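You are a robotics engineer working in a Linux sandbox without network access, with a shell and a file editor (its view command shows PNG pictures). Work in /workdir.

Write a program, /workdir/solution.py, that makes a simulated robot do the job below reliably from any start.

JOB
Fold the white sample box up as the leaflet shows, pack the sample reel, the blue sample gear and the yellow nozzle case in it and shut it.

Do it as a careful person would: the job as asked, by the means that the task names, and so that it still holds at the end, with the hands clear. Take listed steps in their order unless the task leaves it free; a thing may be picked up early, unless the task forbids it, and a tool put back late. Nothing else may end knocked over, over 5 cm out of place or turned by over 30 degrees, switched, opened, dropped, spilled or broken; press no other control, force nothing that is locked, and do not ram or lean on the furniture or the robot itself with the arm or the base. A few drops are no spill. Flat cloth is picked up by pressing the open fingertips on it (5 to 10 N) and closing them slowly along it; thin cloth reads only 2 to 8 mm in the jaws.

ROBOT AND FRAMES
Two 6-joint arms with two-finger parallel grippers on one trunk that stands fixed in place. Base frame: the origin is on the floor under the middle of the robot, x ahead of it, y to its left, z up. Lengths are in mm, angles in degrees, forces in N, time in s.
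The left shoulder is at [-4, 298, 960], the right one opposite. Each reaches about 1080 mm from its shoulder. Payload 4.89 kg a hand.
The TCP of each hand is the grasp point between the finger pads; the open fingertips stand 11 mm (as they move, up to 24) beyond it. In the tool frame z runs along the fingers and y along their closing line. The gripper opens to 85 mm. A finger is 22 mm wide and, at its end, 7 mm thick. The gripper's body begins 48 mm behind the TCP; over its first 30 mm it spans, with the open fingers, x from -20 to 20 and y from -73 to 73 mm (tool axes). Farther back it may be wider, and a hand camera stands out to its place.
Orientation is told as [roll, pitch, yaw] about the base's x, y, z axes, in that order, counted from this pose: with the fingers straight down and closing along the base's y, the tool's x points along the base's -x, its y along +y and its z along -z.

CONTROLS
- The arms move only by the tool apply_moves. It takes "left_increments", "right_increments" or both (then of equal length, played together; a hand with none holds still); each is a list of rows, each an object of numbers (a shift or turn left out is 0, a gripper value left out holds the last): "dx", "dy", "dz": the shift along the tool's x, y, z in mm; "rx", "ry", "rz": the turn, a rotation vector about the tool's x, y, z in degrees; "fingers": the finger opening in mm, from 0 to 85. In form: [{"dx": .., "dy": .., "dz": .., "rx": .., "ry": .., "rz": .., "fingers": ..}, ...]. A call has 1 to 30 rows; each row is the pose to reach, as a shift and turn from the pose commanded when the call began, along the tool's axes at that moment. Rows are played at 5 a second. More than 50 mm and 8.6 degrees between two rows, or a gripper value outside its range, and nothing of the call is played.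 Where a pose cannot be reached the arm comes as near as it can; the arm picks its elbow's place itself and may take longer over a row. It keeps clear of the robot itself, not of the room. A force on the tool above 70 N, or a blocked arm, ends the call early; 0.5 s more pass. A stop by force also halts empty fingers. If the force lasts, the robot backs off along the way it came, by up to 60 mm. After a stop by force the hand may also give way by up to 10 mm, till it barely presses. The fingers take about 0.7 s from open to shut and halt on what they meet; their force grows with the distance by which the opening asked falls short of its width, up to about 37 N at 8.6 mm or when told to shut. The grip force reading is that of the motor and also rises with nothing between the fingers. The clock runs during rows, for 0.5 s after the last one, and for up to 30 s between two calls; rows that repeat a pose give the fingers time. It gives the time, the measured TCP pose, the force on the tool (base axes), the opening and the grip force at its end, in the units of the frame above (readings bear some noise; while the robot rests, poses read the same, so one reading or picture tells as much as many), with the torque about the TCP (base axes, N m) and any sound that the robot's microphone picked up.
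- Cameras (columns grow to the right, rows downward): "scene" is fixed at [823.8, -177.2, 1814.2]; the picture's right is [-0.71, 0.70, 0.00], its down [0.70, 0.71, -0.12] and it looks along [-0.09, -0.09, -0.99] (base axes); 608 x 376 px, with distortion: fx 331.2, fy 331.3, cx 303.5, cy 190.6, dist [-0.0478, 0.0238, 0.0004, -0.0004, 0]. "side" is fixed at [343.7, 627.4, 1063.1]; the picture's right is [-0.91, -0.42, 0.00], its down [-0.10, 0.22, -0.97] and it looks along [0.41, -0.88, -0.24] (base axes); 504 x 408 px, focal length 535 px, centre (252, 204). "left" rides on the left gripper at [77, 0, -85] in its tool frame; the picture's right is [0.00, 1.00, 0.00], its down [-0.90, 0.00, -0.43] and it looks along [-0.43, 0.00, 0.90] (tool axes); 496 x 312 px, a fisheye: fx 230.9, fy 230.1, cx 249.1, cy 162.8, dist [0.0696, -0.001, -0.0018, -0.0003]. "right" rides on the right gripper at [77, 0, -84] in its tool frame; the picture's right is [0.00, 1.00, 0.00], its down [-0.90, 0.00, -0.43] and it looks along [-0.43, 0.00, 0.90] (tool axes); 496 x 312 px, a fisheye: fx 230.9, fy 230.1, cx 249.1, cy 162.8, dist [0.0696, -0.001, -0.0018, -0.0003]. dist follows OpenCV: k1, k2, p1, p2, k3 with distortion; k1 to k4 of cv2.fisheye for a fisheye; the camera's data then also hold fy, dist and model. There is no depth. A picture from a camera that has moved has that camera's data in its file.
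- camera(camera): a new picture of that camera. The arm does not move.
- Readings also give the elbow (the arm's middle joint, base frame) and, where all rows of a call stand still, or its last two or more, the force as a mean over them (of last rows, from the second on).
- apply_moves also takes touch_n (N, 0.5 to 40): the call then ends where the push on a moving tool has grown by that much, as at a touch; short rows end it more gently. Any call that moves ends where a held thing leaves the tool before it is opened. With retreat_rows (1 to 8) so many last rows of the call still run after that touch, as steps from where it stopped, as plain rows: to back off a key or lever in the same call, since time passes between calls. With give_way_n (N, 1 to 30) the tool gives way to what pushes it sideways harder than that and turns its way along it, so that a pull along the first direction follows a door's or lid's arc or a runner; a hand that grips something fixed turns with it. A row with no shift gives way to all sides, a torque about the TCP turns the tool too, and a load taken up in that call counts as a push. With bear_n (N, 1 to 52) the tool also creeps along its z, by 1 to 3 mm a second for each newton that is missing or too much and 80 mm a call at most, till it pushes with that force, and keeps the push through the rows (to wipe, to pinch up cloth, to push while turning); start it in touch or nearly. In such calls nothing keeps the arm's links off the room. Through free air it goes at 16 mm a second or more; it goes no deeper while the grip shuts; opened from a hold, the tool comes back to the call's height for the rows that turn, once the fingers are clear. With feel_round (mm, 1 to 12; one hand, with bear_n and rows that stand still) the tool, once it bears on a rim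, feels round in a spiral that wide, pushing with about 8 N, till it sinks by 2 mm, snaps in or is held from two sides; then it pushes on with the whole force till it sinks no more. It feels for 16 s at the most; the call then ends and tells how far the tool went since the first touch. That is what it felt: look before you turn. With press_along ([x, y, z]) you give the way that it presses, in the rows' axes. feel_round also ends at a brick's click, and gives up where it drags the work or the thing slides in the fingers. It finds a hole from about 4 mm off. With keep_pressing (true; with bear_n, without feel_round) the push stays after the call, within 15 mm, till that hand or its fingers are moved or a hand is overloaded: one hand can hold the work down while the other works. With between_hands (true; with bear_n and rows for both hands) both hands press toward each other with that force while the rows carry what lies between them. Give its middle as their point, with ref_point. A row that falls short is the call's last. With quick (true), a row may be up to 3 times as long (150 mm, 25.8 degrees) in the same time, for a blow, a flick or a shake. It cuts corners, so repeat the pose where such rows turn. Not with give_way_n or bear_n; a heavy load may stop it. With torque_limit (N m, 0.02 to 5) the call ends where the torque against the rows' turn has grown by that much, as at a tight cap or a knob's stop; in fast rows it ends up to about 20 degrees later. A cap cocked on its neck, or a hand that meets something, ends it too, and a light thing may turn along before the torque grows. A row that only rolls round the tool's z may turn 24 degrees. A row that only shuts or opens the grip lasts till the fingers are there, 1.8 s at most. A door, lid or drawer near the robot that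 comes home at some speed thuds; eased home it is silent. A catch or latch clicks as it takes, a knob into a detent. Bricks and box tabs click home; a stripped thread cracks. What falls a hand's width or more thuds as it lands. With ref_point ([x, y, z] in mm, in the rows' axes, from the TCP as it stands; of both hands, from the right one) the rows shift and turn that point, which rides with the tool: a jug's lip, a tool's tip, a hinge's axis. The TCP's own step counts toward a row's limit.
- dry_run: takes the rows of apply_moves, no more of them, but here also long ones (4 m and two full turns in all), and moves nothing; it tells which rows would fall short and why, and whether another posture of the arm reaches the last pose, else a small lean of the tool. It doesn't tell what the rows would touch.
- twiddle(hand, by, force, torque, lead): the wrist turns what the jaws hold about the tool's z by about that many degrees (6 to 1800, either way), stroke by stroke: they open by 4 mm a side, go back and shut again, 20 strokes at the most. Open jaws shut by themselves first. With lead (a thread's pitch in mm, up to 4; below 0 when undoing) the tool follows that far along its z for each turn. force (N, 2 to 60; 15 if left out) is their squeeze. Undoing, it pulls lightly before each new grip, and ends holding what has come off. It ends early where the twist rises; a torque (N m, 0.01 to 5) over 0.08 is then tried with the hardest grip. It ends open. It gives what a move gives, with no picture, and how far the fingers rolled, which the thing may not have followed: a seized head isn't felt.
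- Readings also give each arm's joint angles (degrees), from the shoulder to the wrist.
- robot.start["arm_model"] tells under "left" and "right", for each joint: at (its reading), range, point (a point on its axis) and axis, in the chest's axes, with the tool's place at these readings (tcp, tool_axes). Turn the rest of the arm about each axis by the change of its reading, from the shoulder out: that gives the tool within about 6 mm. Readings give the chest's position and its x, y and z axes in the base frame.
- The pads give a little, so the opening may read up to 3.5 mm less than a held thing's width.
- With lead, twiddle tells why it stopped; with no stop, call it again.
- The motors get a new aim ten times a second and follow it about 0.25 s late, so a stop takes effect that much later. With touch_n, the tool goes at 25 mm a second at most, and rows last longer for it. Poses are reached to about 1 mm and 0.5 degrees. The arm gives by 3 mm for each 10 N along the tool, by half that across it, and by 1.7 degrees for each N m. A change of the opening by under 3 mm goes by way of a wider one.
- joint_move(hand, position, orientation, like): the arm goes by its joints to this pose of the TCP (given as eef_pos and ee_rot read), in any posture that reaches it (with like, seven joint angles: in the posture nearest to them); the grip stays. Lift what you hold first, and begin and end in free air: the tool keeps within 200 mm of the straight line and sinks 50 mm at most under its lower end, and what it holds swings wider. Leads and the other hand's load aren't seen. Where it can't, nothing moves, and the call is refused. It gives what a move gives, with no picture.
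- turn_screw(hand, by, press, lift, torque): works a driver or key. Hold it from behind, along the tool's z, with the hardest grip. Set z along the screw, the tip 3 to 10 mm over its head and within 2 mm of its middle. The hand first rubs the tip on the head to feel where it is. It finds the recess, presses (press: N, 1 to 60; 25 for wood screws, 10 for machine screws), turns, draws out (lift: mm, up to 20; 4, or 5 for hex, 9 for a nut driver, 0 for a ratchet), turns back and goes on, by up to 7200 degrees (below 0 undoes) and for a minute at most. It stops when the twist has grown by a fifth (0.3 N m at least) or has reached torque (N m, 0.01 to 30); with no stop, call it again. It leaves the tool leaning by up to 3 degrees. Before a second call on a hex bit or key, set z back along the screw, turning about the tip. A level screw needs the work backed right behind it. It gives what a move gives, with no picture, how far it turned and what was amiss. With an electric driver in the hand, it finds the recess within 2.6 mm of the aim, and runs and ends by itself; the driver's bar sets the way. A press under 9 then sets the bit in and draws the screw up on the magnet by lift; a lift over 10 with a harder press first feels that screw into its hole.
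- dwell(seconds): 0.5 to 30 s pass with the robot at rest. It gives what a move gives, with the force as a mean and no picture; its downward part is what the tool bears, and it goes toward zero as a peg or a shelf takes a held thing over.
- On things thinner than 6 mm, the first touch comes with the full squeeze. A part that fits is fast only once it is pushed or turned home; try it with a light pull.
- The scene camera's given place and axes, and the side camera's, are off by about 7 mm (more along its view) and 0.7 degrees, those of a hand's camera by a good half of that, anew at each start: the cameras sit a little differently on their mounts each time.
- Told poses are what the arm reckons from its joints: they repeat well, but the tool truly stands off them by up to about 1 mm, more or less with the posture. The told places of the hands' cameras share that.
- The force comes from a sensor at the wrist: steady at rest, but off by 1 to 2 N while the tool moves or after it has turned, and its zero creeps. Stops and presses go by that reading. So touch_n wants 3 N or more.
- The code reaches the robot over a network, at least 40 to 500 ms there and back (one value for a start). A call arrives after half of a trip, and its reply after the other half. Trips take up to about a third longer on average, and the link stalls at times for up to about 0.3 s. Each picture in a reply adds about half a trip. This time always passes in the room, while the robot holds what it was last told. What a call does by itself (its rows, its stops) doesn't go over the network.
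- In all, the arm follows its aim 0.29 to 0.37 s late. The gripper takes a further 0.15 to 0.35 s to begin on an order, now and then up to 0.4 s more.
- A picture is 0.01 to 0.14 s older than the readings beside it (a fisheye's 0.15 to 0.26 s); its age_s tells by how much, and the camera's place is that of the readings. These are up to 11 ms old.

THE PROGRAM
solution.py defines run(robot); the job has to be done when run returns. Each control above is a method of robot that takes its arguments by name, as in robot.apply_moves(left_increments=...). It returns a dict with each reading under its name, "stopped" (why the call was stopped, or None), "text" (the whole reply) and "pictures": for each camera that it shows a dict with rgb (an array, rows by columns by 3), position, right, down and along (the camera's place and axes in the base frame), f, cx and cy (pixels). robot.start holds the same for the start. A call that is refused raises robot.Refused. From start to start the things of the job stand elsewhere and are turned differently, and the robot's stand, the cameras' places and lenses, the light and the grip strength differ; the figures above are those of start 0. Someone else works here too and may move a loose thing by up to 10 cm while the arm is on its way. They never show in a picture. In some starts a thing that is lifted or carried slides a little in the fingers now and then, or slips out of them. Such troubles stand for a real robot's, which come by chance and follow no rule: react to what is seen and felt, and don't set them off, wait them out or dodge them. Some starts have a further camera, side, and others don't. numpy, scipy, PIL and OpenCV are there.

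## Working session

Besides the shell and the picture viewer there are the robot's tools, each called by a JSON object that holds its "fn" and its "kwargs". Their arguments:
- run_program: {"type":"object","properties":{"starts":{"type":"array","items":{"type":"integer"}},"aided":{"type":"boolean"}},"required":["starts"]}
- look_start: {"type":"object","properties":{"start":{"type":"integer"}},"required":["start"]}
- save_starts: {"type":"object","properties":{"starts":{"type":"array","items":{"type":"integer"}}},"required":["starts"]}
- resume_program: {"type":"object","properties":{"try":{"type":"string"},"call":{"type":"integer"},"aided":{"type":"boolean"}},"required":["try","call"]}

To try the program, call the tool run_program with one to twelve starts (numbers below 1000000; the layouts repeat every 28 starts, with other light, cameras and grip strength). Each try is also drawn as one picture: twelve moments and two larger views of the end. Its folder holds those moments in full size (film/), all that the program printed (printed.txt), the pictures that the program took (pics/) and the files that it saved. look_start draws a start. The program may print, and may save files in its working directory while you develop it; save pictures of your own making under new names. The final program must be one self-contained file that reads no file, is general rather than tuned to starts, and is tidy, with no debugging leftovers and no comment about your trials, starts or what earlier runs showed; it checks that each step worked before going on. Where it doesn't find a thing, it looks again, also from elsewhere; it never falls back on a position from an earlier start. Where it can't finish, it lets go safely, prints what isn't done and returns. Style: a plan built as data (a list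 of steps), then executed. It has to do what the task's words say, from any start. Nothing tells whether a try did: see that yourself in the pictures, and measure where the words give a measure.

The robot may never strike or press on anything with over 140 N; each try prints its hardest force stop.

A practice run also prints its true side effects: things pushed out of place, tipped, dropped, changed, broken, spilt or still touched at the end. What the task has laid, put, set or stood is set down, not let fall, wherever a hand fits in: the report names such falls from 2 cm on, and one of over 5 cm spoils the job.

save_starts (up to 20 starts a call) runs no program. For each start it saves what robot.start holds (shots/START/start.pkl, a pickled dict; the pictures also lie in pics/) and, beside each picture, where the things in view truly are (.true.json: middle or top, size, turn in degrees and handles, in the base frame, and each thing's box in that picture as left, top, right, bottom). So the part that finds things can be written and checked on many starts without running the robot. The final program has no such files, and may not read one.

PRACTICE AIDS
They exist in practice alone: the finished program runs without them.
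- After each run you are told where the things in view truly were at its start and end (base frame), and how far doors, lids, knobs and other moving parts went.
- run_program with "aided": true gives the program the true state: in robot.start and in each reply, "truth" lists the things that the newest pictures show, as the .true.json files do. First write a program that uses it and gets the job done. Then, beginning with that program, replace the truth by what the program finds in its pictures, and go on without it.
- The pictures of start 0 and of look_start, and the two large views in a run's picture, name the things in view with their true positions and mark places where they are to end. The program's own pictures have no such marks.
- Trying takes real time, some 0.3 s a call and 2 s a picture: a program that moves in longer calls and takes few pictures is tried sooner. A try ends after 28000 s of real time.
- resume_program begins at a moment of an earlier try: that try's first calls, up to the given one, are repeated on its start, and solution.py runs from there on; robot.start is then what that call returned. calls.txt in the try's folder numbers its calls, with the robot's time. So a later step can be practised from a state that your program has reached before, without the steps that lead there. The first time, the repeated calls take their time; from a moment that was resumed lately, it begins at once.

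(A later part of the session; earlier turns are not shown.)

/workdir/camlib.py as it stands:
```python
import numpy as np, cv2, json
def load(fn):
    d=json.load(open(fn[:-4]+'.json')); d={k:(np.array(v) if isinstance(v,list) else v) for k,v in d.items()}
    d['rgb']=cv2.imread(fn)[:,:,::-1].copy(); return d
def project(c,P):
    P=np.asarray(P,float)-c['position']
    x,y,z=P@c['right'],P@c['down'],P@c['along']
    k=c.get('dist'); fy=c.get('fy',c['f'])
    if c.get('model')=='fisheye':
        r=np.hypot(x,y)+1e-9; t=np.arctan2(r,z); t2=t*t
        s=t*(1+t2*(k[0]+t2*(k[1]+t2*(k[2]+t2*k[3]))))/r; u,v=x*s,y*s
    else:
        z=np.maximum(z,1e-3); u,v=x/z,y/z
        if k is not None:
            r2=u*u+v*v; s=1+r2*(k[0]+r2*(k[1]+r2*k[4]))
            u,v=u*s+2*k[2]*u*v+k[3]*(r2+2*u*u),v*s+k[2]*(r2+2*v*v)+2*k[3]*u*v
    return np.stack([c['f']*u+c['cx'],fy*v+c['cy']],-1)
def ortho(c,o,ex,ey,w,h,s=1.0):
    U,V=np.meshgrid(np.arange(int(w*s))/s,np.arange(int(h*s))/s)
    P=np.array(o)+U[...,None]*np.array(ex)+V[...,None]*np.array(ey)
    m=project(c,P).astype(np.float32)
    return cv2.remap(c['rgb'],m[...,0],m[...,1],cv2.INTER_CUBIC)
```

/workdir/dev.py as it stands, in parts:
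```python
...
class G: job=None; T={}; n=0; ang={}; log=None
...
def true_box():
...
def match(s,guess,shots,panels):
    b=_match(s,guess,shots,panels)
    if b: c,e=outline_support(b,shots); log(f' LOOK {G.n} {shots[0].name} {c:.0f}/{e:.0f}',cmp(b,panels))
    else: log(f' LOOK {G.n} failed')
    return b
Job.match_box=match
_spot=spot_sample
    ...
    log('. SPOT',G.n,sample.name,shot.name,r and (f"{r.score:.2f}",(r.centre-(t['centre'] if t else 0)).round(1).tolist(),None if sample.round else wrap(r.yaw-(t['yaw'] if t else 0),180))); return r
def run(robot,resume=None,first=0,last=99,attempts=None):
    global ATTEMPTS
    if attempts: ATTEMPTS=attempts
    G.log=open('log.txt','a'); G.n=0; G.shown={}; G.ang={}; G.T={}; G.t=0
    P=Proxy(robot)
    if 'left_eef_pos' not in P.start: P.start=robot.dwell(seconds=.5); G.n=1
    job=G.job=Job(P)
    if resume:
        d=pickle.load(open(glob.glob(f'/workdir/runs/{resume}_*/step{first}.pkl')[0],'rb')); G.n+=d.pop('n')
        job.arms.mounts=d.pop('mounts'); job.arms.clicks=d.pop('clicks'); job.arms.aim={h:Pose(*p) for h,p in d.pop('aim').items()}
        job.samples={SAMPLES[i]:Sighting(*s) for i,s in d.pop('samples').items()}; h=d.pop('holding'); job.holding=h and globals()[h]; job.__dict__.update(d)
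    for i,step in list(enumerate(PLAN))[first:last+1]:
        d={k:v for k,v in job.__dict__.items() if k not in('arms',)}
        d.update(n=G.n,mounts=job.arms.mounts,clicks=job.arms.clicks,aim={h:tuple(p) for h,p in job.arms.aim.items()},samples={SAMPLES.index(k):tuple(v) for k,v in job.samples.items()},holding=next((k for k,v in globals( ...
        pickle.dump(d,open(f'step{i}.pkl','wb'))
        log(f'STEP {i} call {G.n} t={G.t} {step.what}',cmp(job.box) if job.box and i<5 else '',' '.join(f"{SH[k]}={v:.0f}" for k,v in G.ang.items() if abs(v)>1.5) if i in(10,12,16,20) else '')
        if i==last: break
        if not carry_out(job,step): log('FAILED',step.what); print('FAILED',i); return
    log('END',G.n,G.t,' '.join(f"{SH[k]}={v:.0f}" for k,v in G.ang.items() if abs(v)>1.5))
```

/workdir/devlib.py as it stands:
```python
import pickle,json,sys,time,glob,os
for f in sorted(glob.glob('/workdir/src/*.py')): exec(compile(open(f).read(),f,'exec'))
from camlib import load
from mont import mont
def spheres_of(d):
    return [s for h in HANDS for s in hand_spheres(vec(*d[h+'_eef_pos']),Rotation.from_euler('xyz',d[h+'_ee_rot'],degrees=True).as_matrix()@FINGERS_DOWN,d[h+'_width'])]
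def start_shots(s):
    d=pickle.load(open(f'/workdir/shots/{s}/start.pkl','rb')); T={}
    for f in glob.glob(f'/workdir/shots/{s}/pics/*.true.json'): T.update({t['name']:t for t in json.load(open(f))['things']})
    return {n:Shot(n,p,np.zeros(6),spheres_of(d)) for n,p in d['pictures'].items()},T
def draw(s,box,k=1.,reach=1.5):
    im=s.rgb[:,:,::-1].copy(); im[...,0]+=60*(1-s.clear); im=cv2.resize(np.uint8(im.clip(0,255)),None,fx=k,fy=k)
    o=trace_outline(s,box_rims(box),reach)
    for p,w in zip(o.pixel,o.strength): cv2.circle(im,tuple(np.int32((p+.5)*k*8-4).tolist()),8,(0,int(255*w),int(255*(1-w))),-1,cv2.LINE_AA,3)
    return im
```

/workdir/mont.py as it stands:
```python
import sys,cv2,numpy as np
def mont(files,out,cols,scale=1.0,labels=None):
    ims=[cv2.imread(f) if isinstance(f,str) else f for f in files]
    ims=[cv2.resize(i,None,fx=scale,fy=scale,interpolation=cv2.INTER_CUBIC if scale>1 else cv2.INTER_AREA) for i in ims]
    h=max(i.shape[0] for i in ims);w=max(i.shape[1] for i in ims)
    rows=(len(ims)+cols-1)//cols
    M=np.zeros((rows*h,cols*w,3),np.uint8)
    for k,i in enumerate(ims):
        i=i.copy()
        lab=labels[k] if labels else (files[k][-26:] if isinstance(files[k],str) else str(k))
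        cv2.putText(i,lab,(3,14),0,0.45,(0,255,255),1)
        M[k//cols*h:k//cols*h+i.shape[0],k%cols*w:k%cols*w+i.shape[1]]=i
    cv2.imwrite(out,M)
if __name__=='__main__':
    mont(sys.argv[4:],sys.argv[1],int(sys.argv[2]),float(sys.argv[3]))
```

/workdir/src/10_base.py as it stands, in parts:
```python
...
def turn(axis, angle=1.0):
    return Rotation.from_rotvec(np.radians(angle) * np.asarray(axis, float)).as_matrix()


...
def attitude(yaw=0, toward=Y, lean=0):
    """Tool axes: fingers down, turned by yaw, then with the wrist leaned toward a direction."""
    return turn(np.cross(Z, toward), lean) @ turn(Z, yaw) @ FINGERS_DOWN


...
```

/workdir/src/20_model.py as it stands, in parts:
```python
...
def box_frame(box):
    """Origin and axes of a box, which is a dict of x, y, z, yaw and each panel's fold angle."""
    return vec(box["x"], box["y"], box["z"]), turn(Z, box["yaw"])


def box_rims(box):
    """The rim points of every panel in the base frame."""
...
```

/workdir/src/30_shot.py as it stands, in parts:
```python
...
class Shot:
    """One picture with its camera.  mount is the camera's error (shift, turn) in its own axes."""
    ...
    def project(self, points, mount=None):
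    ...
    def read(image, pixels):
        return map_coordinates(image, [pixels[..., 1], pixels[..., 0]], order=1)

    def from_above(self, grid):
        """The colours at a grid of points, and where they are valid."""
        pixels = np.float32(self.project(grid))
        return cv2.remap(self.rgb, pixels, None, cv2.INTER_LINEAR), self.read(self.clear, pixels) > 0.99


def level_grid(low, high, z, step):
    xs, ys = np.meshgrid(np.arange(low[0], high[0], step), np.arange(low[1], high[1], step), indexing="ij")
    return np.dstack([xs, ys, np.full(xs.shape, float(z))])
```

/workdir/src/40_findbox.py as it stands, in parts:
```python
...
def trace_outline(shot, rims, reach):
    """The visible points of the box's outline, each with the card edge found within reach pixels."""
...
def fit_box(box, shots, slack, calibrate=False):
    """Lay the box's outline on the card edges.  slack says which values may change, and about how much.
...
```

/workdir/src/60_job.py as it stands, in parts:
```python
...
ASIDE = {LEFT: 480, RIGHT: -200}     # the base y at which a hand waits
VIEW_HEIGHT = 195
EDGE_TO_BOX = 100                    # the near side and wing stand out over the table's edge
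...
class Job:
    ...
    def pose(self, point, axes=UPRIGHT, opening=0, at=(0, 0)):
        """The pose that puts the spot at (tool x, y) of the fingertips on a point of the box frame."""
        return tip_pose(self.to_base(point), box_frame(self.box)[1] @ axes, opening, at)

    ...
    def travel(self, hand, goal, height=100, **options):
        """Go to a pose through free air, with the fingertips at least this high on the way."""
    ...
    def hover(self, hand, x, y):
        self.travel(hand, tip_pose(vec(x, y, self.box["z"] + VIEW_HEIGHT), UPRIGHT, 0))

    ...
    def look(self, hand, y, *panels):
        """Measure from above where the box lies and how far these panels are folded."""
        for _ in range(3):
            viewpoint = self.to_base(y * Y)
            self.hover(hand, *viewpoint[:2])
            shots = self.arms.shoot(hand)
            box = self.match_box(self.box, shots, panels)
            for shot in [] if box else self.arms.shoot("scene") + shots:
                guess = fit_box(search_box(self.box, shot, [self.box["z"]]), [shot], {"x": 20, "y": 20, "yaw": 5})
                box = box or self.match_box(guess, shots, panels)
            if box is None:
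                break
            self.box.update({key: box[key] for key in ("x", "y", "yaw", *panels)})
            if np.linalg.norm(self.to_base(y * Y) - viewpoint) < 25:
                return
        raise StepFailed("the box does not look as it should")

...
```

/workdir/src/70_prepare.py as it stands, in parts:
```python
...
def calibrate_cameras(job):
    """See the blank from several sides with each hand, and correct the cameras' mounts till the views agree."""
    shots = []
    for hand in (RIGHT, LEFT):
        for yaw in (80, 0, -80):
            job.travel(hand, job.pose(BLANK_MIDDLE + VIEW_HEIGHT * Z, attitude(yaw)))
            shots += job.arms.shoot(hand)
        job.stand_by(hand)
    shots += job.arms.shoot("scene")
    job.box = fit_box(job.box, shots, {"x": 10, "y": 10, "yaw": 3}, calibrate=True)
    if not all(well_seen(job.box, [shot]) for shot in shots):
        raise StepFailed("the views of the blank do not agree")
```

{"fn": "run_program", "kwargs": {"starts": [12], "aided": true}}

```text
start 12: the program ran to its end; ended at 194 s after 103 calls; force stops 0; side effects: none; picture: runs/030_start12/film.png
truly, at the start (base frame, mm): white sample box middle [642.0, -18.0, 741.0], turned 4.0 degrees; sample reel middle [638.0, -388.0, 749.0], turned 19.0 degrees; white sample box inside top [642.0, -16.0, 742.0], turned 4.0 degrees; blue sample gear middle [738.0, -288.0, 748.0], turned -67.0 degrees; yellow nozzle case middle [559.0, -415.0, 748.0], turned 78.0 degrees; white sample box left back ear middle [529.0, 71.0, 741.0], turned to 0.0 degrees (shut 90.0, open 0.0); white sample box left side middle [534.0, -24.0, 741.0], turned to -0.0 degrees (shut 90.0, open 0.0); white sample box back wall middle [635.0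, 78.0, 741.0], turned to -0.0 degrees (shut 90.0, open 0.0); white sample box left lid wing middle [532.0, 168.0, 741.0], turned to 0.0 degrees (shut 90.0, open 0.0); white sample box lid middle [630.0, 171.0, 741.0], turned to 0.0 degrees (shut 90.0, open 0.0); white sample box left front ear middle [541.0, -121.0, 741.0], turned to -0.0 degrees (shut 90.0, open 0.0); white sample box front wall middle [648.0, -114.0, 741.0], turned to -0.0 degrees (shut 90.0, open 0.0); white sample box right back ear middle [743.0, 85.0, 741.0], turned to 0.0 degrees (shut 90.0, open 0.0); white sample box right side middle [749.0, -11.0, 741.0], turned to -0.0 degrees (shut 90.0, open 0.0); white sample box wall top middle [650.0, -142.0, 741.0], turned to -0.0 degrees (shut 90.0, open 0.0); white sample box right lid wing middle [727.0, 181.0, 741.0], turned to 0.0 degrees (shut 90.0, open 0.0)
truly, at the end (base frame, mm): white sample box middle [558.0, 60.0, 741.0], turned -1.0 degrees; sample reel middle [638.0, -388.0, 749.0], turned 19.0 degrees; white sample box inside top [558.0, 61.0, 742.0], turned -1.0 degrees; blue sample gear middle [738.0, -288.0, 748.0], turned -67.0 degrees; yellow nozzle case middle [559.0, -415.0, 748.0], turned 78.0 degrees; white sample box inner wall middle [556.0, -94.0, 741.0], turned to -0.0 degrees (shut 90.0, open 0.0); white sample box wall top middle [556.0, -65.0, 741.0], turned to -0.0 degrees (shut 90.0, open 0.0); white sample box lid flap middle [562.0, 337.0, 741.0], turned to 0.0 degrees (shut 90.0, open 0.0); white sample box right front ear middle [645.0, -37.0, 767.0], turned to -12.8 degrees (shut 90.0, open 0.0); white sample box left front ear middle [469.0, -35.0, 767.0], turned to -12.8 degrees (shut 90.0, open 0.0);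 white sample box front wall middle [557.0, -37.0, 741.0], turned to 0.1 degrees (shut 90.0, open 0.0); white sample box lid middle [561.0, 248.0, 741.0], turned to -0.0 degrees (shut 90.0, open 0.0); white sample box left lid wing middle [463.0, 253.0, 741.0], turned to 0.4 degrees (shut 90.0, open 0.0); white sample box right lid wing middle [659.0, 250.0, 741.0], turned to 0.4 degrees (shut 90.0, open 0.0); white sample box right side middle [640.0, 59.0, 768.0], turned to 88.9 degrees (shut 90.0, open 0.0); white sample box left side middle [477.0, 61.0, 768.0], turned to 88.9 degrees (shut 90.0, open 0.0)
truly, parts that move: white sample box left back ear turns from 90 (shut) to 0 (open) degrees: 0 at the start, -27.7 to 0.2 on the way, -12.8 at the end; white sample box left side turns from 90 (shut) to 0 (open) degrees: -0 at the start, -0 to 150.1 on the way, 88.9 at the end; white sample box back wall turns from 90 (shut) to 0 (open) degrees: -0 at the start, -0 to 0.1 on the way, 0 at the end; white sample box left lid wing turns from 90 (shut) to 0 (open) degrees: 0 at the start, 0 to 0.4 on the way, 0.4 at the end; white sample box lid turns from 90 (shut) to 0 (open) degrees: 0 at the start, -0.1 to 0 on the way, -0 at the end; white sample box left front ear turns from 90 (shut) to 0 (open) degrees: -0 at the start, -27.7 to 0.3 on the way, -12.8 at the end; white sample box front wall turns from 90 (shut) to 0 (open) degrees: -0 at the start, -0 to 0.1 on the way, 0.1 at the end; white sample box right back ear turns from 90 (shut) to 0 (open) degrees: 0 at the start, -27.7 to 0.4 on the way, -12.8 at the end
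Could not fold up the far side: the far side stands at 118 degrees instead of about 89
FAILED 5
```

```bash
cd /workdir; ./lg 030; grep SPOT runs/030*/log.txt
```

```text
STEP 0 call 0 t=0 find the blank  
 [1] wait<shoot | box[642,-18,741,4,0] reel[638,-388,749,0,0] gear[738,-288,748,0,0] case[559,-415,748,78,0]
STEP 1 call 4 t=1.1 take the samples out of the blank's way err x+1.7 y-0.2 z-7.9 yaw-0.1  
STEP 2 call 13 t=16.9 slide the blank to the work place err x+1.9 y-0.0 z-7.9 yaw-0.4  
 LOOK 17 right 849/867 err x+0.7 y-1.1 z-7.9 yaw-0.2 
 [19] slide_box:71 R[0.5,54.9,-3.0]F[0.0,0.3,0.6]w80.5 | stopped in row 18 (right hand): TOUCH; the co
 [20] press<slide_box:76 R[-74.7,153.3,-11.8]F[3.5,-3.2,11.6]w82.1 | box[571,49,741,0,0]
 [21] slide_box:78 R[-77.0,154.3,10.4]F[0.1,-0.2,0.5]w80.5 | stopped in row 1 (right hand): the held thing left the tool; the commanded pose is now the measured one
 [22] slide_box:78 R[-77.7,152.9,24.5]F[0.7,-0.8,-1.1]w80.5 |
 LOOK 26 right 833/844 err x+0.8 y-0.7 z+0.0 yaw+0.0 
 LOOK 29 right 842/867 err x+1.4 y-0.4 z+0.0 yaw+0.1 
 [31] slide_box:71 R[-0.2,55.1,-10.9]F[0.8,0.4,1.4]w79.9 | stopped in row 20 (right hand): TOUCH; the co
 [32] press<slide_box:76 R[-15.1,80.6,-11.3]F[2.4,-2.0,11.7]w81.3 | box[558,67,741,-1,0]
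 [33] slide_box:78 R[-16.1,81.6,11.4]F[0.8,0.6,0.5]w79.9 | stopped in row 1 (right hand): the held thing left the tool; the commanded pose is now the measured one
 [34] slide_box:78 R[-17.3,81.3,24.1]F[1.1,0.0,0.2]w79.9 |
 LOOK 38 right 843/864 err x+0.8 y+0.2 z-0.2 yaw+0.1 
STEP 3 call 38 t=59.2 calibrate the cameras err x+0.8 y+0.2 z-0.2 yaw+0.1  
STEP 4 call 60 t=94.6 fold up the near side err x-2.2 y+0.5 z-0.2 yaw-0.1  
 LOOK 65 left 777/785 err x-2.1 y-0.1 z-0.2 yaw-0.1 
 [66] hold<fold_panel:24 R[-0.1,-30.0,74.7]F[3.9,4.3,-1.8]w0.0 |
 [67] hold<fold_panel:24 R[0.2,-29.7,6.8]F[0.9,0.1,0.5]w0.0 | stopped in row 17 (right hand): TOUCH; the co
 [68] press<hold R[0.3,-30.0,6.2]F[-6.8,-0.8,30.5]w0.0 |
 LOOK 71 left 728/733 err x-1.8 y-0.2 z-0.2 yaw-0.1 
 [73] fold_panel:44 L[-151.5,19.7,-1.8]F[-0.6,-0.2,-0.4]w0.0 |
 [74] feel_edge:15<fold_panel:46 L[-147.2,19.9,-1.7]F[-1.0,0.2,0.0]w0.0 |
 [75] feel_edge:17<fold_panel:46 L[-145.1,20.2,-1.8]F[-0.6,0.1,-0.3]w0.0 |
 [76] feel_edge:17<fold_panel:46 L[-144.0,20.0,-1.5]F[-0.4,0.0,-0.9]w0.0 |
 [77] feel_edge:17<fold_panel:46 L[-143.5,19.8,-1.4]F[-2.5,-0.4,-0.7]w0.0 |
 [78] feel_edge:17<fold_panel:46 L[-143.3,19.9,-1.6]F[-7.6,0.2,0.0]w0.0 |
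 [79] fold_panel:48 L[-116.3,20.4,44.0]F[-12.2,3.6,16.2]w0.0 | LS=60 box[560,67,741,-1,0]
 [80] fold_panel:49 L[-52.7,19.6,24.6]F[-9.1,1.0,7.3]w0.0 | LS=148 LF=-18 LB=-18
 [81] wait<fold_panel:50 L[-51.3,19.8,23.2]F[-4.8,0.2,2.8]w0.0 R[2.0,-30.0,6.3]F[-1.2,0.0,31.0]w0.0 | LS=150 LF=-28 LB=-28
 [82] fold_panel:51 L[-149.0,19.7,46.2]F[0.3,-0.2,-0.5]w0.0 | LS=89 LF=-13 LB=-13
 LOOK 86 left 811/890 err x-2.4 y-0.2 z-0.2 yaw-0.3 LS=96(89)
STEP 5 call 86 t=149.3 fold up the far side  
 [88] fold_panel:44 L[150.5,19.4,0.1]F[-1.3,-0.1,0.9]w0.0 | stopped in row 5 (left hand): TOUCH; the comm
 [89] feel_edge:15<fold_panel:46 L[148.3,19.7,0.2]F[1.2,1.0,3.2]w0.0 |
 [90] feel_edge:17<fold_panel:46 L[146.8,19.5,0.1]F[1.8,0.0,3.1]w0.0 |
 [91] feel_edge:17<fold_panel:46 L[146.8,19.6,0.1]F[5.4,-0.3,1.9]w0.0 |
 [92] fold_panel:48 L[117.4,19.7,39.3]F[2.2,0.4,1.5]w0.0 | RS=65
 [93] fold_panel:49 L[57.1,19.8,25.4]F[5.0,1.2,9.3]w0.0 | RS=147 RF=-16 RB=-16
 [94] wait<fold_panel:50 L[55.7,19.9,23.5]F[4.1,0.3,4.0]w0.0 R[0.2,-30.0,6.3]F[-2.0,0.8,31.0]w0.0 | RS=150 RF=-28 RB=-28
 [95] fold_panel:51 L[153.0,19.6,45.3]F[-0.9,-0.1,0.0]w0.0 | RS=89 RF=-13 RB=-13
 [96] rise<travel L[153.0,19.8,99.5]F[-0.6,-0.7,-0.2]w0.0 | leaflet[914,145,873,-92,0]
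 LOOK 99 left 1022/1095 err x-2.4 y-0.2 z-0.2 yaw-0.4 RS=118(89)
 [100] back_off:38 R[-1.8,-58.7,33.2]F[-0.3,0.4,-0.1]w0.0 | box[558,60,741,-1,0]
FAILED fold up the far side
. SPOT 9 reel right ('0.86', [1.4, -2.0, -7.9], None)
. SPOT 9 gear right None
. SPOT 9 nozzle case right ('0.99', [1.4, -3.0, -7.4], 0.0)
. SPOT 9 reel scene None
. SPOT 9 gear scene None
. SPOT 9 nozzle case scene ('0.89', [-5.1, -0.5, -7.4], 12.0)
. SPOT 13 reel right None
. SPOT 13 gear right ('0.93', [3.4, 0.0, -7.9], None)
. SPOT 13 nozzle case right ('0.78', [4.4, -1.5, -7.4], -9.0)
. SPOT 13 reel scene None
. SPOT 13 gear scene ('0.94', [1.9, -1.0, -7.9], None)
. SPOT 13 nozzle case scene ('0.97', [0.9, -0.5, -7.4], 0.0)
```

```bash
cd /workdir; cat >> devlib.py <<'E'
def saved(run,n):
    d=pickle.load(open(glob.glob(f'/workdir/runs/{run}_*/shot{int(n):04d}.pkl')[0],'rb'))
    d['shots']=[Shot(*s) for s in d['shots']]; return d
def wire(s,box,k=1.):
    im=draw(s,box,k)
    for r in box_rims(box): cv2.polylines(im,[np.int32((s.project(r)+.5)*k*8-4)],True,(255,128,0),1,cv2.LINE_AA,3)
    return im
E
cat > sv <<'E'
#!/usr/bin/env python3
# sv run mode(t=true,b=believed,w=true wire,n=none) scale n...
import sys; sys.path.insert(0,'/workdir')
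from devlib import *
run,mode,k=sys.argv[1],sys.argv[2],float(sys.argv[3]); ims=[];L=[]
for n in sys.argv[4:]:
    r=run
    if ':' in n: r,n=n.split(':')
    d=saved(r,n)
    for s in d['shots']:
        if mode=='t': s.mount=np.zeros(6)
        ims.append(cv2.resize(np.uint8(s.rgb[:,:,::-1]),None,fx=k,fy=k) if mode=='n' else (wire if mode=='w' else draw)(s,d['box'] if mode=='b' else d['true'],k)); L.append(f'{r}:{n} {s.name}')
mont(ims,'/workdir/v/a.png',min(len(ims),int(1600/500/k)),1,L)
E
chmod +x sv; ls runs/030*/ | tr '\n' ' '; ./sv 030 t 1.0 41 44 47 86 99 9
```

```text
calls.txt film film.png log.txt pics printed.txt shot0004.pkl shot0009.pkl shot0013.pkl shot0017.pkl shot0026.pkl shot0029.pkl shot0038.pkl shot0041.pkl shot0044.pkl shot0047.pkl shot0051.pkl shot0054.pkl shot0057.pkl shot0060.pkl shot0065.pkl shot0071.pkl shot0086.pkl shot0099.pkl solution.py step0.pkl step1.pkl step2.pkl step3.pkl step4.pkl step5.pkl 
```

View /workdir/v/a.png

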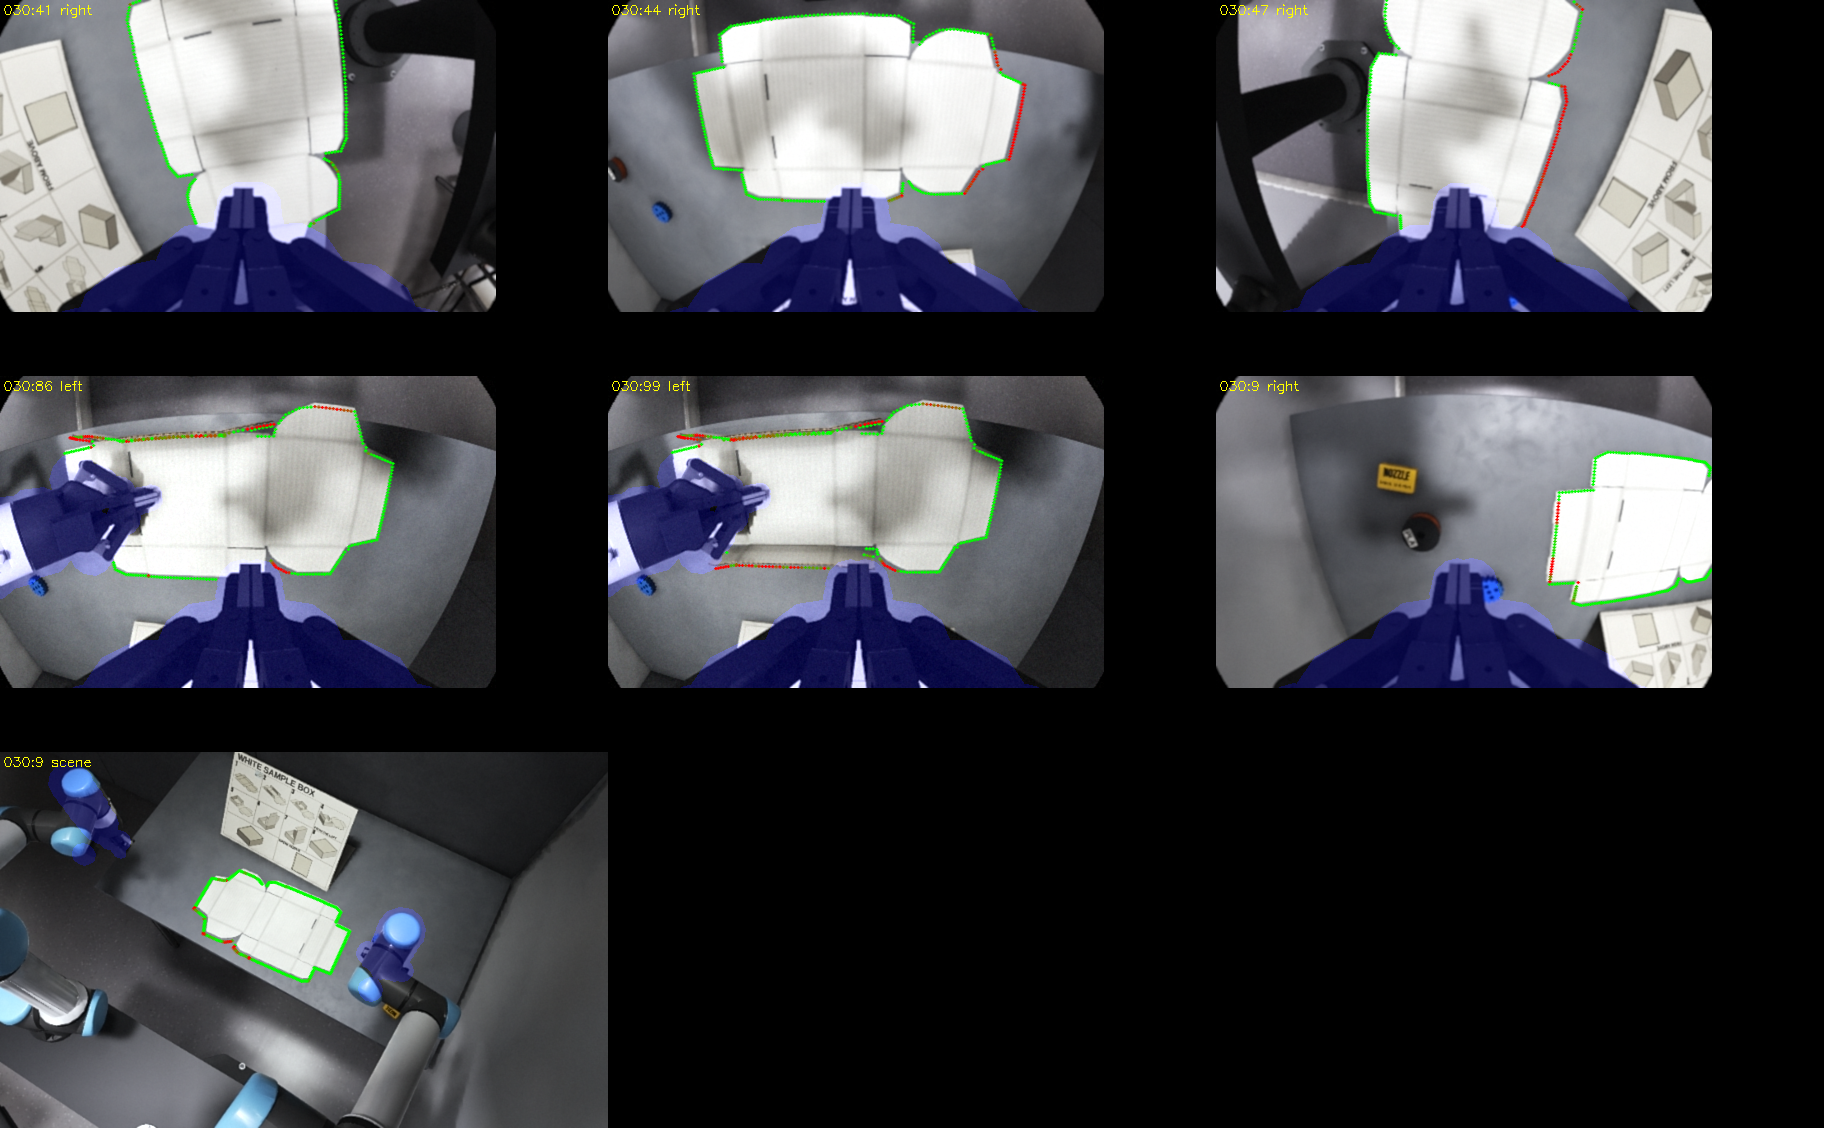

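```bash
cd /workdir; ./sv 030 n 2.4 99; cat > t4.py <<'E'
from devlib import *
run=sys.argv[1]; N=sys.argv[2:]
D=[saved(run,n) for n in N]; t=D[0]['true']; print({k:round(t[k],2) for k in('x','y','yaw')})
def go(sel,z=None,extra={}):
    M={}; S=[]
    for i in sel:
        s=D[i]['shots'][0]; s.mount=M.setdefault(s.name,np.zeros(6)); S.append(s)
    b=dict(D[0]['box']); b['z']=z or b['z']
    b=fit_box(b,S,{"x":10,"y":10,"yaw":3,**extra},calibrate=True)
    print(list(sel),[round(b[k]-t[k],2) for k in('x','y','z','yaw')],{k:v.round(2).tolist() for k,v in M.items()})
    for s in S:
        o=trace_outline(s,box_rims(b),3); c=fit_box(b,[s],{"x":10,"y":10,"yaw":3,'z':10})
        print('   ',s.name,'off mean %.2f sd %.2f'%(np.median(o.offset),np.std(o.offset)),[round(float(c[k]-t[k]),2) for k in('x','y','z','yaw')])
go(range(3));go(range(3,6));go(range(6))
E
python t4.py 030 41 44 47 51 54 57
```

```text
{'x': np.float64(557.81), 'y': np.float64(67.12), 'yaw': np.float64(-0.62)}
[0, 1, 2] [np.float64(-1.76), np.float64(0.4), np.float64(-0.19), np.float64(-0.2)] {'right': [2.18, 0.02, -7.41, -0.29, 0.14, 0.01]}
    right off mean 0.00 sd 0.91 [-1.84, 0.48, 0.13, -0.24]
    right off mean -0.25 sd 0.84 [-1.78, 0.17, -0.71, -0.08]
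    right off mean 0.25 sd 1.02 [-1.79, 0.75, 0.36, -0.31]
[3, 4, 5] [np.float64(-1.94), np.float64(0.13), np.float64(-0.19), np.float64(0.07)] {'left': [-1.06, 0.4, -0.01, -0.32, 0.14, 0.07]}
    left off mean 0.00 sd 0.96 [-2.05, 0.07, -0.09, 0.05]
    left off mean 0.00 sd 0.85 [-1.92, 0.0, -0.15, 0.14]
    left off mean 0.00 sd 1.01 [-1.94, 0.53, -0.27, -0.08]
[0, 1, 2, 3, 4, 5] [np.float64(-1.87), np.float64(0.26), np.float64(-0.19), np.float64(-0.07)] {'right': [2.44, -0.11, -7.47, -0.29, 0.13, -0.09], 'left': [-1.23, 0.53, 0.02, -0.32, 0.14, 0.18]}
    right off mean 0.00 sd 0.91 [-1.82, 0.22, 0.2, -0.15]
    right off mean -0.25 sd 0.83 [-1.86, 0.12, -0.68, 0.02]
    right off mean 0.25 sd 1.03 [-1.68, 0.88, 0.34, -0.2]
    left off mean 0.00 sd 0.97 [-2.12, 0.32, -0.12, -0.05]
    left off mean 0.00 sd 0.86 [-1.89, 0.1, -0.14, 0.05]
    left off mean 0.00 sd 0.95 [-1.98, 0.43, -0.25, -0.2]
```

View /workdir/v/a.png

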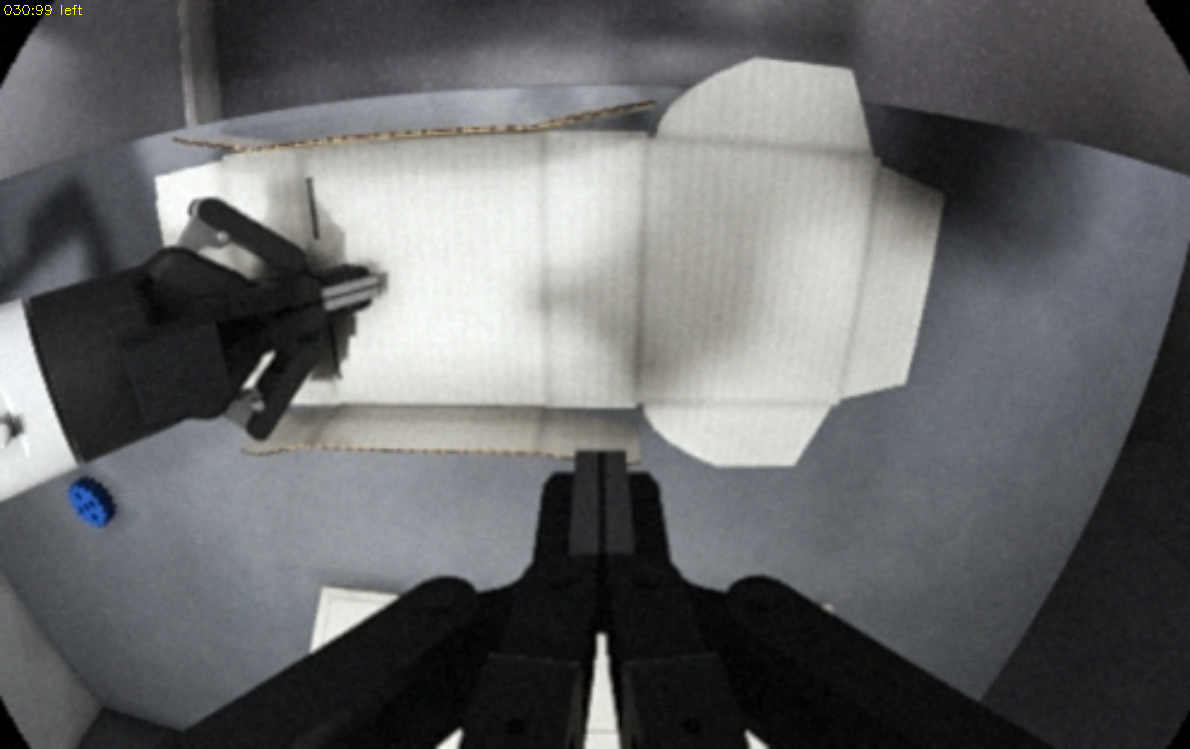

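```bash
cd /workdir; cat > t5.py <<'E'
from devlib import *
ims=[]
for n in (44,54,51,57):
    d=saved('030',n); s=d['shots'][0]; t=d['true']; s.mount=np.array([2,0,-7.4,0,.14,0]) if s.name=='right' else np.array([-1,0.4,0,0,.14,0])
    o,B=box_frame(t); g=level_grid((-150,-200),(150,320),1,.6)@B.T+o
    c,v=s.from_above(g); im=np.uint8(c[...,::-1]).copy()
    for r in RIMS.values(): cv2.polylines(im,[np.int32((r[:,1::-1]+(200,150))/.6*8)],True,(0,0,255),1,cv2.LINE_AA,3)
    ims.append(im)
mont(ims,'v/a.png',2,1)
E
python t5.py
```

```text
(no output)
```

View /workdir/v/a.png

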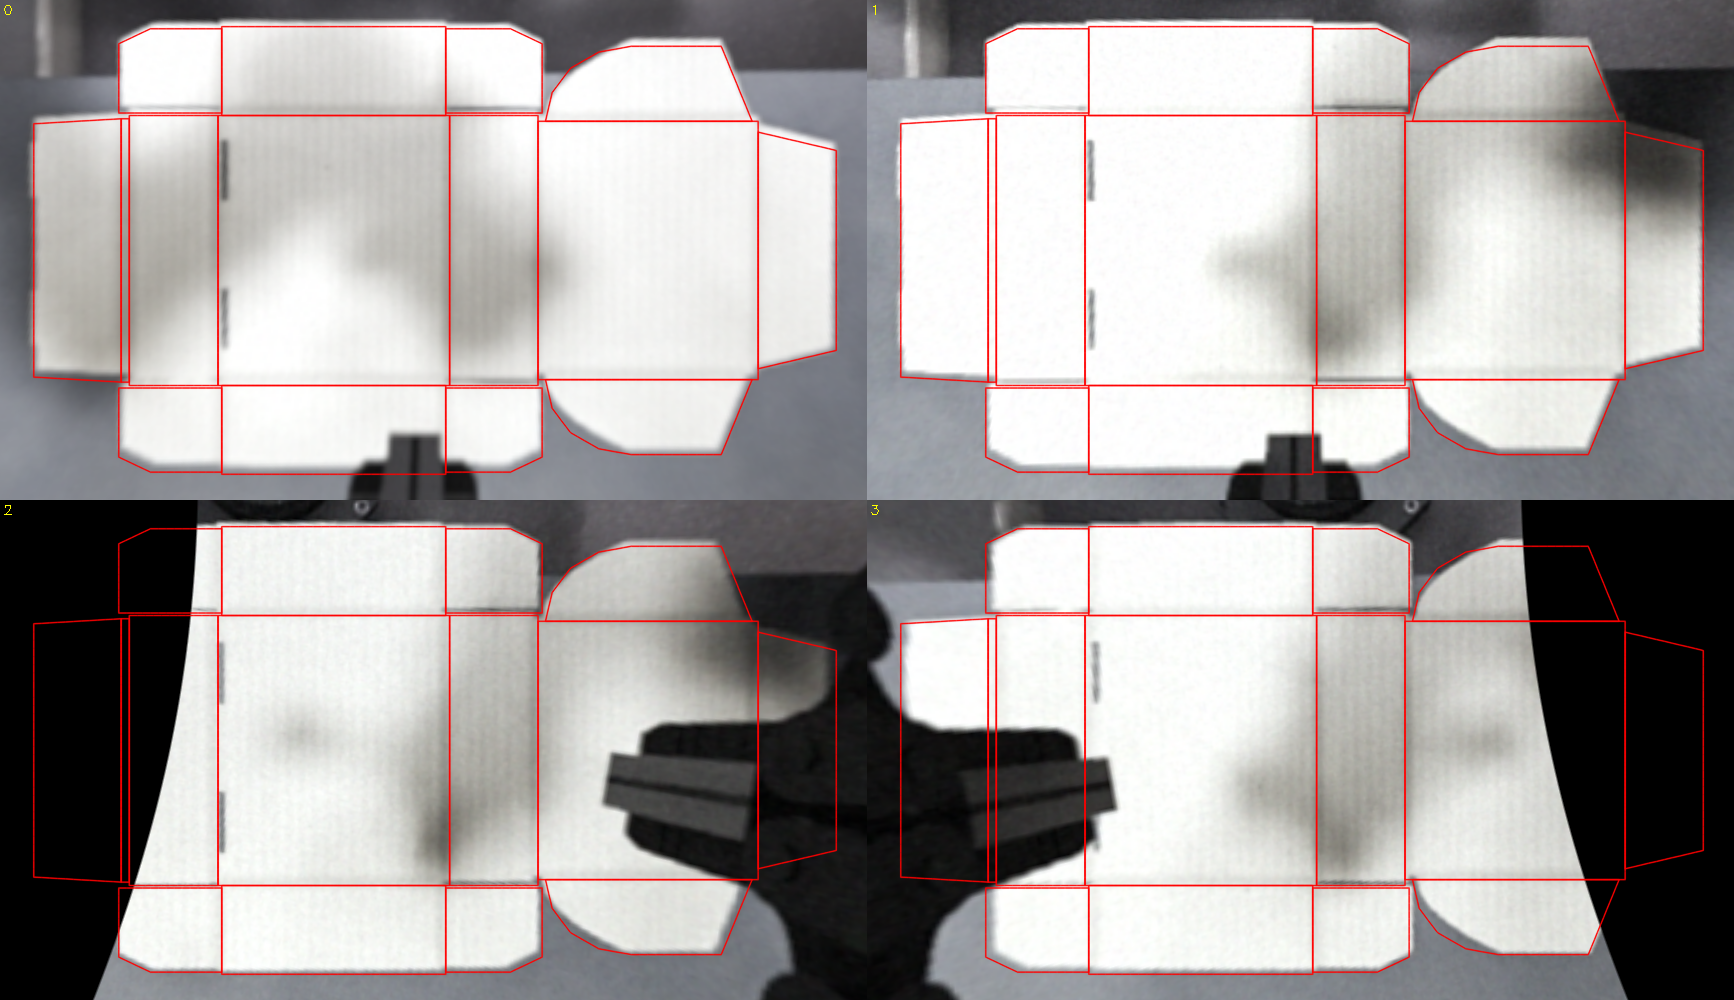

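```bash
cd /workdir; python - <<'E'
from devlib import *
for n in (44,51,54,57):
    d=saved('030',n); s=d['shots'][0]; print({k:v for k,v in s.picture.items() if k!='rgb'})
print({k:(v.get('pivot'),v['centre']) for k,v in d['T'].items() if 'side' in k or 'wall' in k or k.endswith('box')})
E
sed -n 52,53p runs/030*/calls.txt | cut -c1-300
```

```text
{'position': array([ 482.6,  124.1, 1043.6]), 'right': array([ 0.0121,  0.9999, -0.0014]), 'down': array([ 0.9042, -0.0104,  0.427 ]), 'along': array([ 0.4269, -0.0063, -0.9043]), 'f': 230.9, 'cx': 249.1, 'cy': 162.8, 'fy': 230.1, 'dist': array([ 0.0696, -0.001 , -0.0018, -0.0003]), 'model': 'fisheye', 'age_s': 0.217}
{'position': array([ 543.4,   46.5, 1042.4]), 'right': array([-9.831e-01,  1.830e-01, -3.000e-04]), 'down': array([0.165 , 0.8866, 0.4321]), 'along': array([ 0.0793,  0.4247, -0.9018]), 'f': 230.9, 'cx': 249.1, 'cy': 162.8, 'fy': 230.1, 'dist': array([ 0.0696, -0.001 , -0.0018, -0.0003]), 'model': 'fisheye', 'age_s': 0.244}
{'position': array([ 482. ,  123.2, 1043.5]), 'right': array([ 0.0082,  1.    , -0.0033]), 'down': array([ 0.903 , -0.006 ,  0.4297]), 'along': array([ 0.4297, -0.0064, -0.903 ]), 'f': 230.9, 'cx': 249.1, 'cy': 162.8, 'fy': 230.1, 'dist': array([ 0.0696, -0.001 , -0.0018, -0.0003]), 'model': 'fisheye', 'age_s': 0.248}
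{'position': array([ 546.6,  197.8, 1043.9]), 'right': array([ 0.9866,  0.163 , -0.0034]), 'down': array([ 0.1487, -0.8913,  0.4284]), 'along': array([ 0.0668, -0.4232, -0.9036]), 'f': 230.9, 'cx': 249.1, 'cy': 162.8, 'fy': 230.1, 'dist': array([ 0.0696, -0.001 , -0.0018, -0.0003]), 'model': 'fisheye', 'age_s': 0.255}
52 84.0 s apply_moves
53 85.2 s dwellTraceback (most recent call last):
  File "<stdin>", line 4, in <module>
KeyError: 'centre'
```

```bash
cd /workdir; cat > ed.py <<'E'
import glob
def sub(f,a,b,n=1):
    f=glob.glob(f'/workdir/src/{f}*')[0] if f[0].isdigit() else f
    s=open(f).read(); assert a in s,(f,a); assert n is None or s.count(a)==n,(f,a,s.count(a)); open(f,'w').write(s.replace(a,b))
def between(f,a,b,new):
    f=glob.glob(f'/workdir/src/{f}*')[0] if f[0].isdigit() else f
    s=open(f).read(); i=s.index(a); j=s.index(b,i) if b else len(s); open(f,'w').write(s[:i]+new+s[j:])
E
python - <<'E'
from ed import *
sub('60',"self.hover(hand, *viewpoint[:2])","self.hover(hand, min(viewpoint[0] + 60, self.edge + FREE_DEPTH), viewpoint[1])")
sub('60',"VIEW_HEIGHT = 195","VIEW_HEIGHT = 160")
sub('70',"""        for yaw in (80, 0, -80):
            job.travel(hand, job.pose(BLANK_MIDDLE + VIEW_HEIGHT * Z, attitude(yaw)))
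""","""        for yaw, height in (80, 120), (80, 300), (-80, 300), (-80, 120), (0, VIEW_HEIGHT):
            job.travel(hand, job.pose(BLANK_MIDDLE + turn(Z, yaw) @ (40, 0, height), attitude(yaw)))
""")
sub('dev.py',"    return b\nJob.match_box","    if G.cheat: return true_box()\n    return b\nJob.match_box")
sub('dev.py',"attempts=None):","attempts=None,cheat=False):\n    G.cheat=cheat")
sub('dev.py',"    G.cheat=cheat\n    global ATTEMPTS\n","    global ATTEMPTS\n    G.cheat=cheat\n")
E
./mk "attempts=1,cheat=True"
```

```text
(no output)
```

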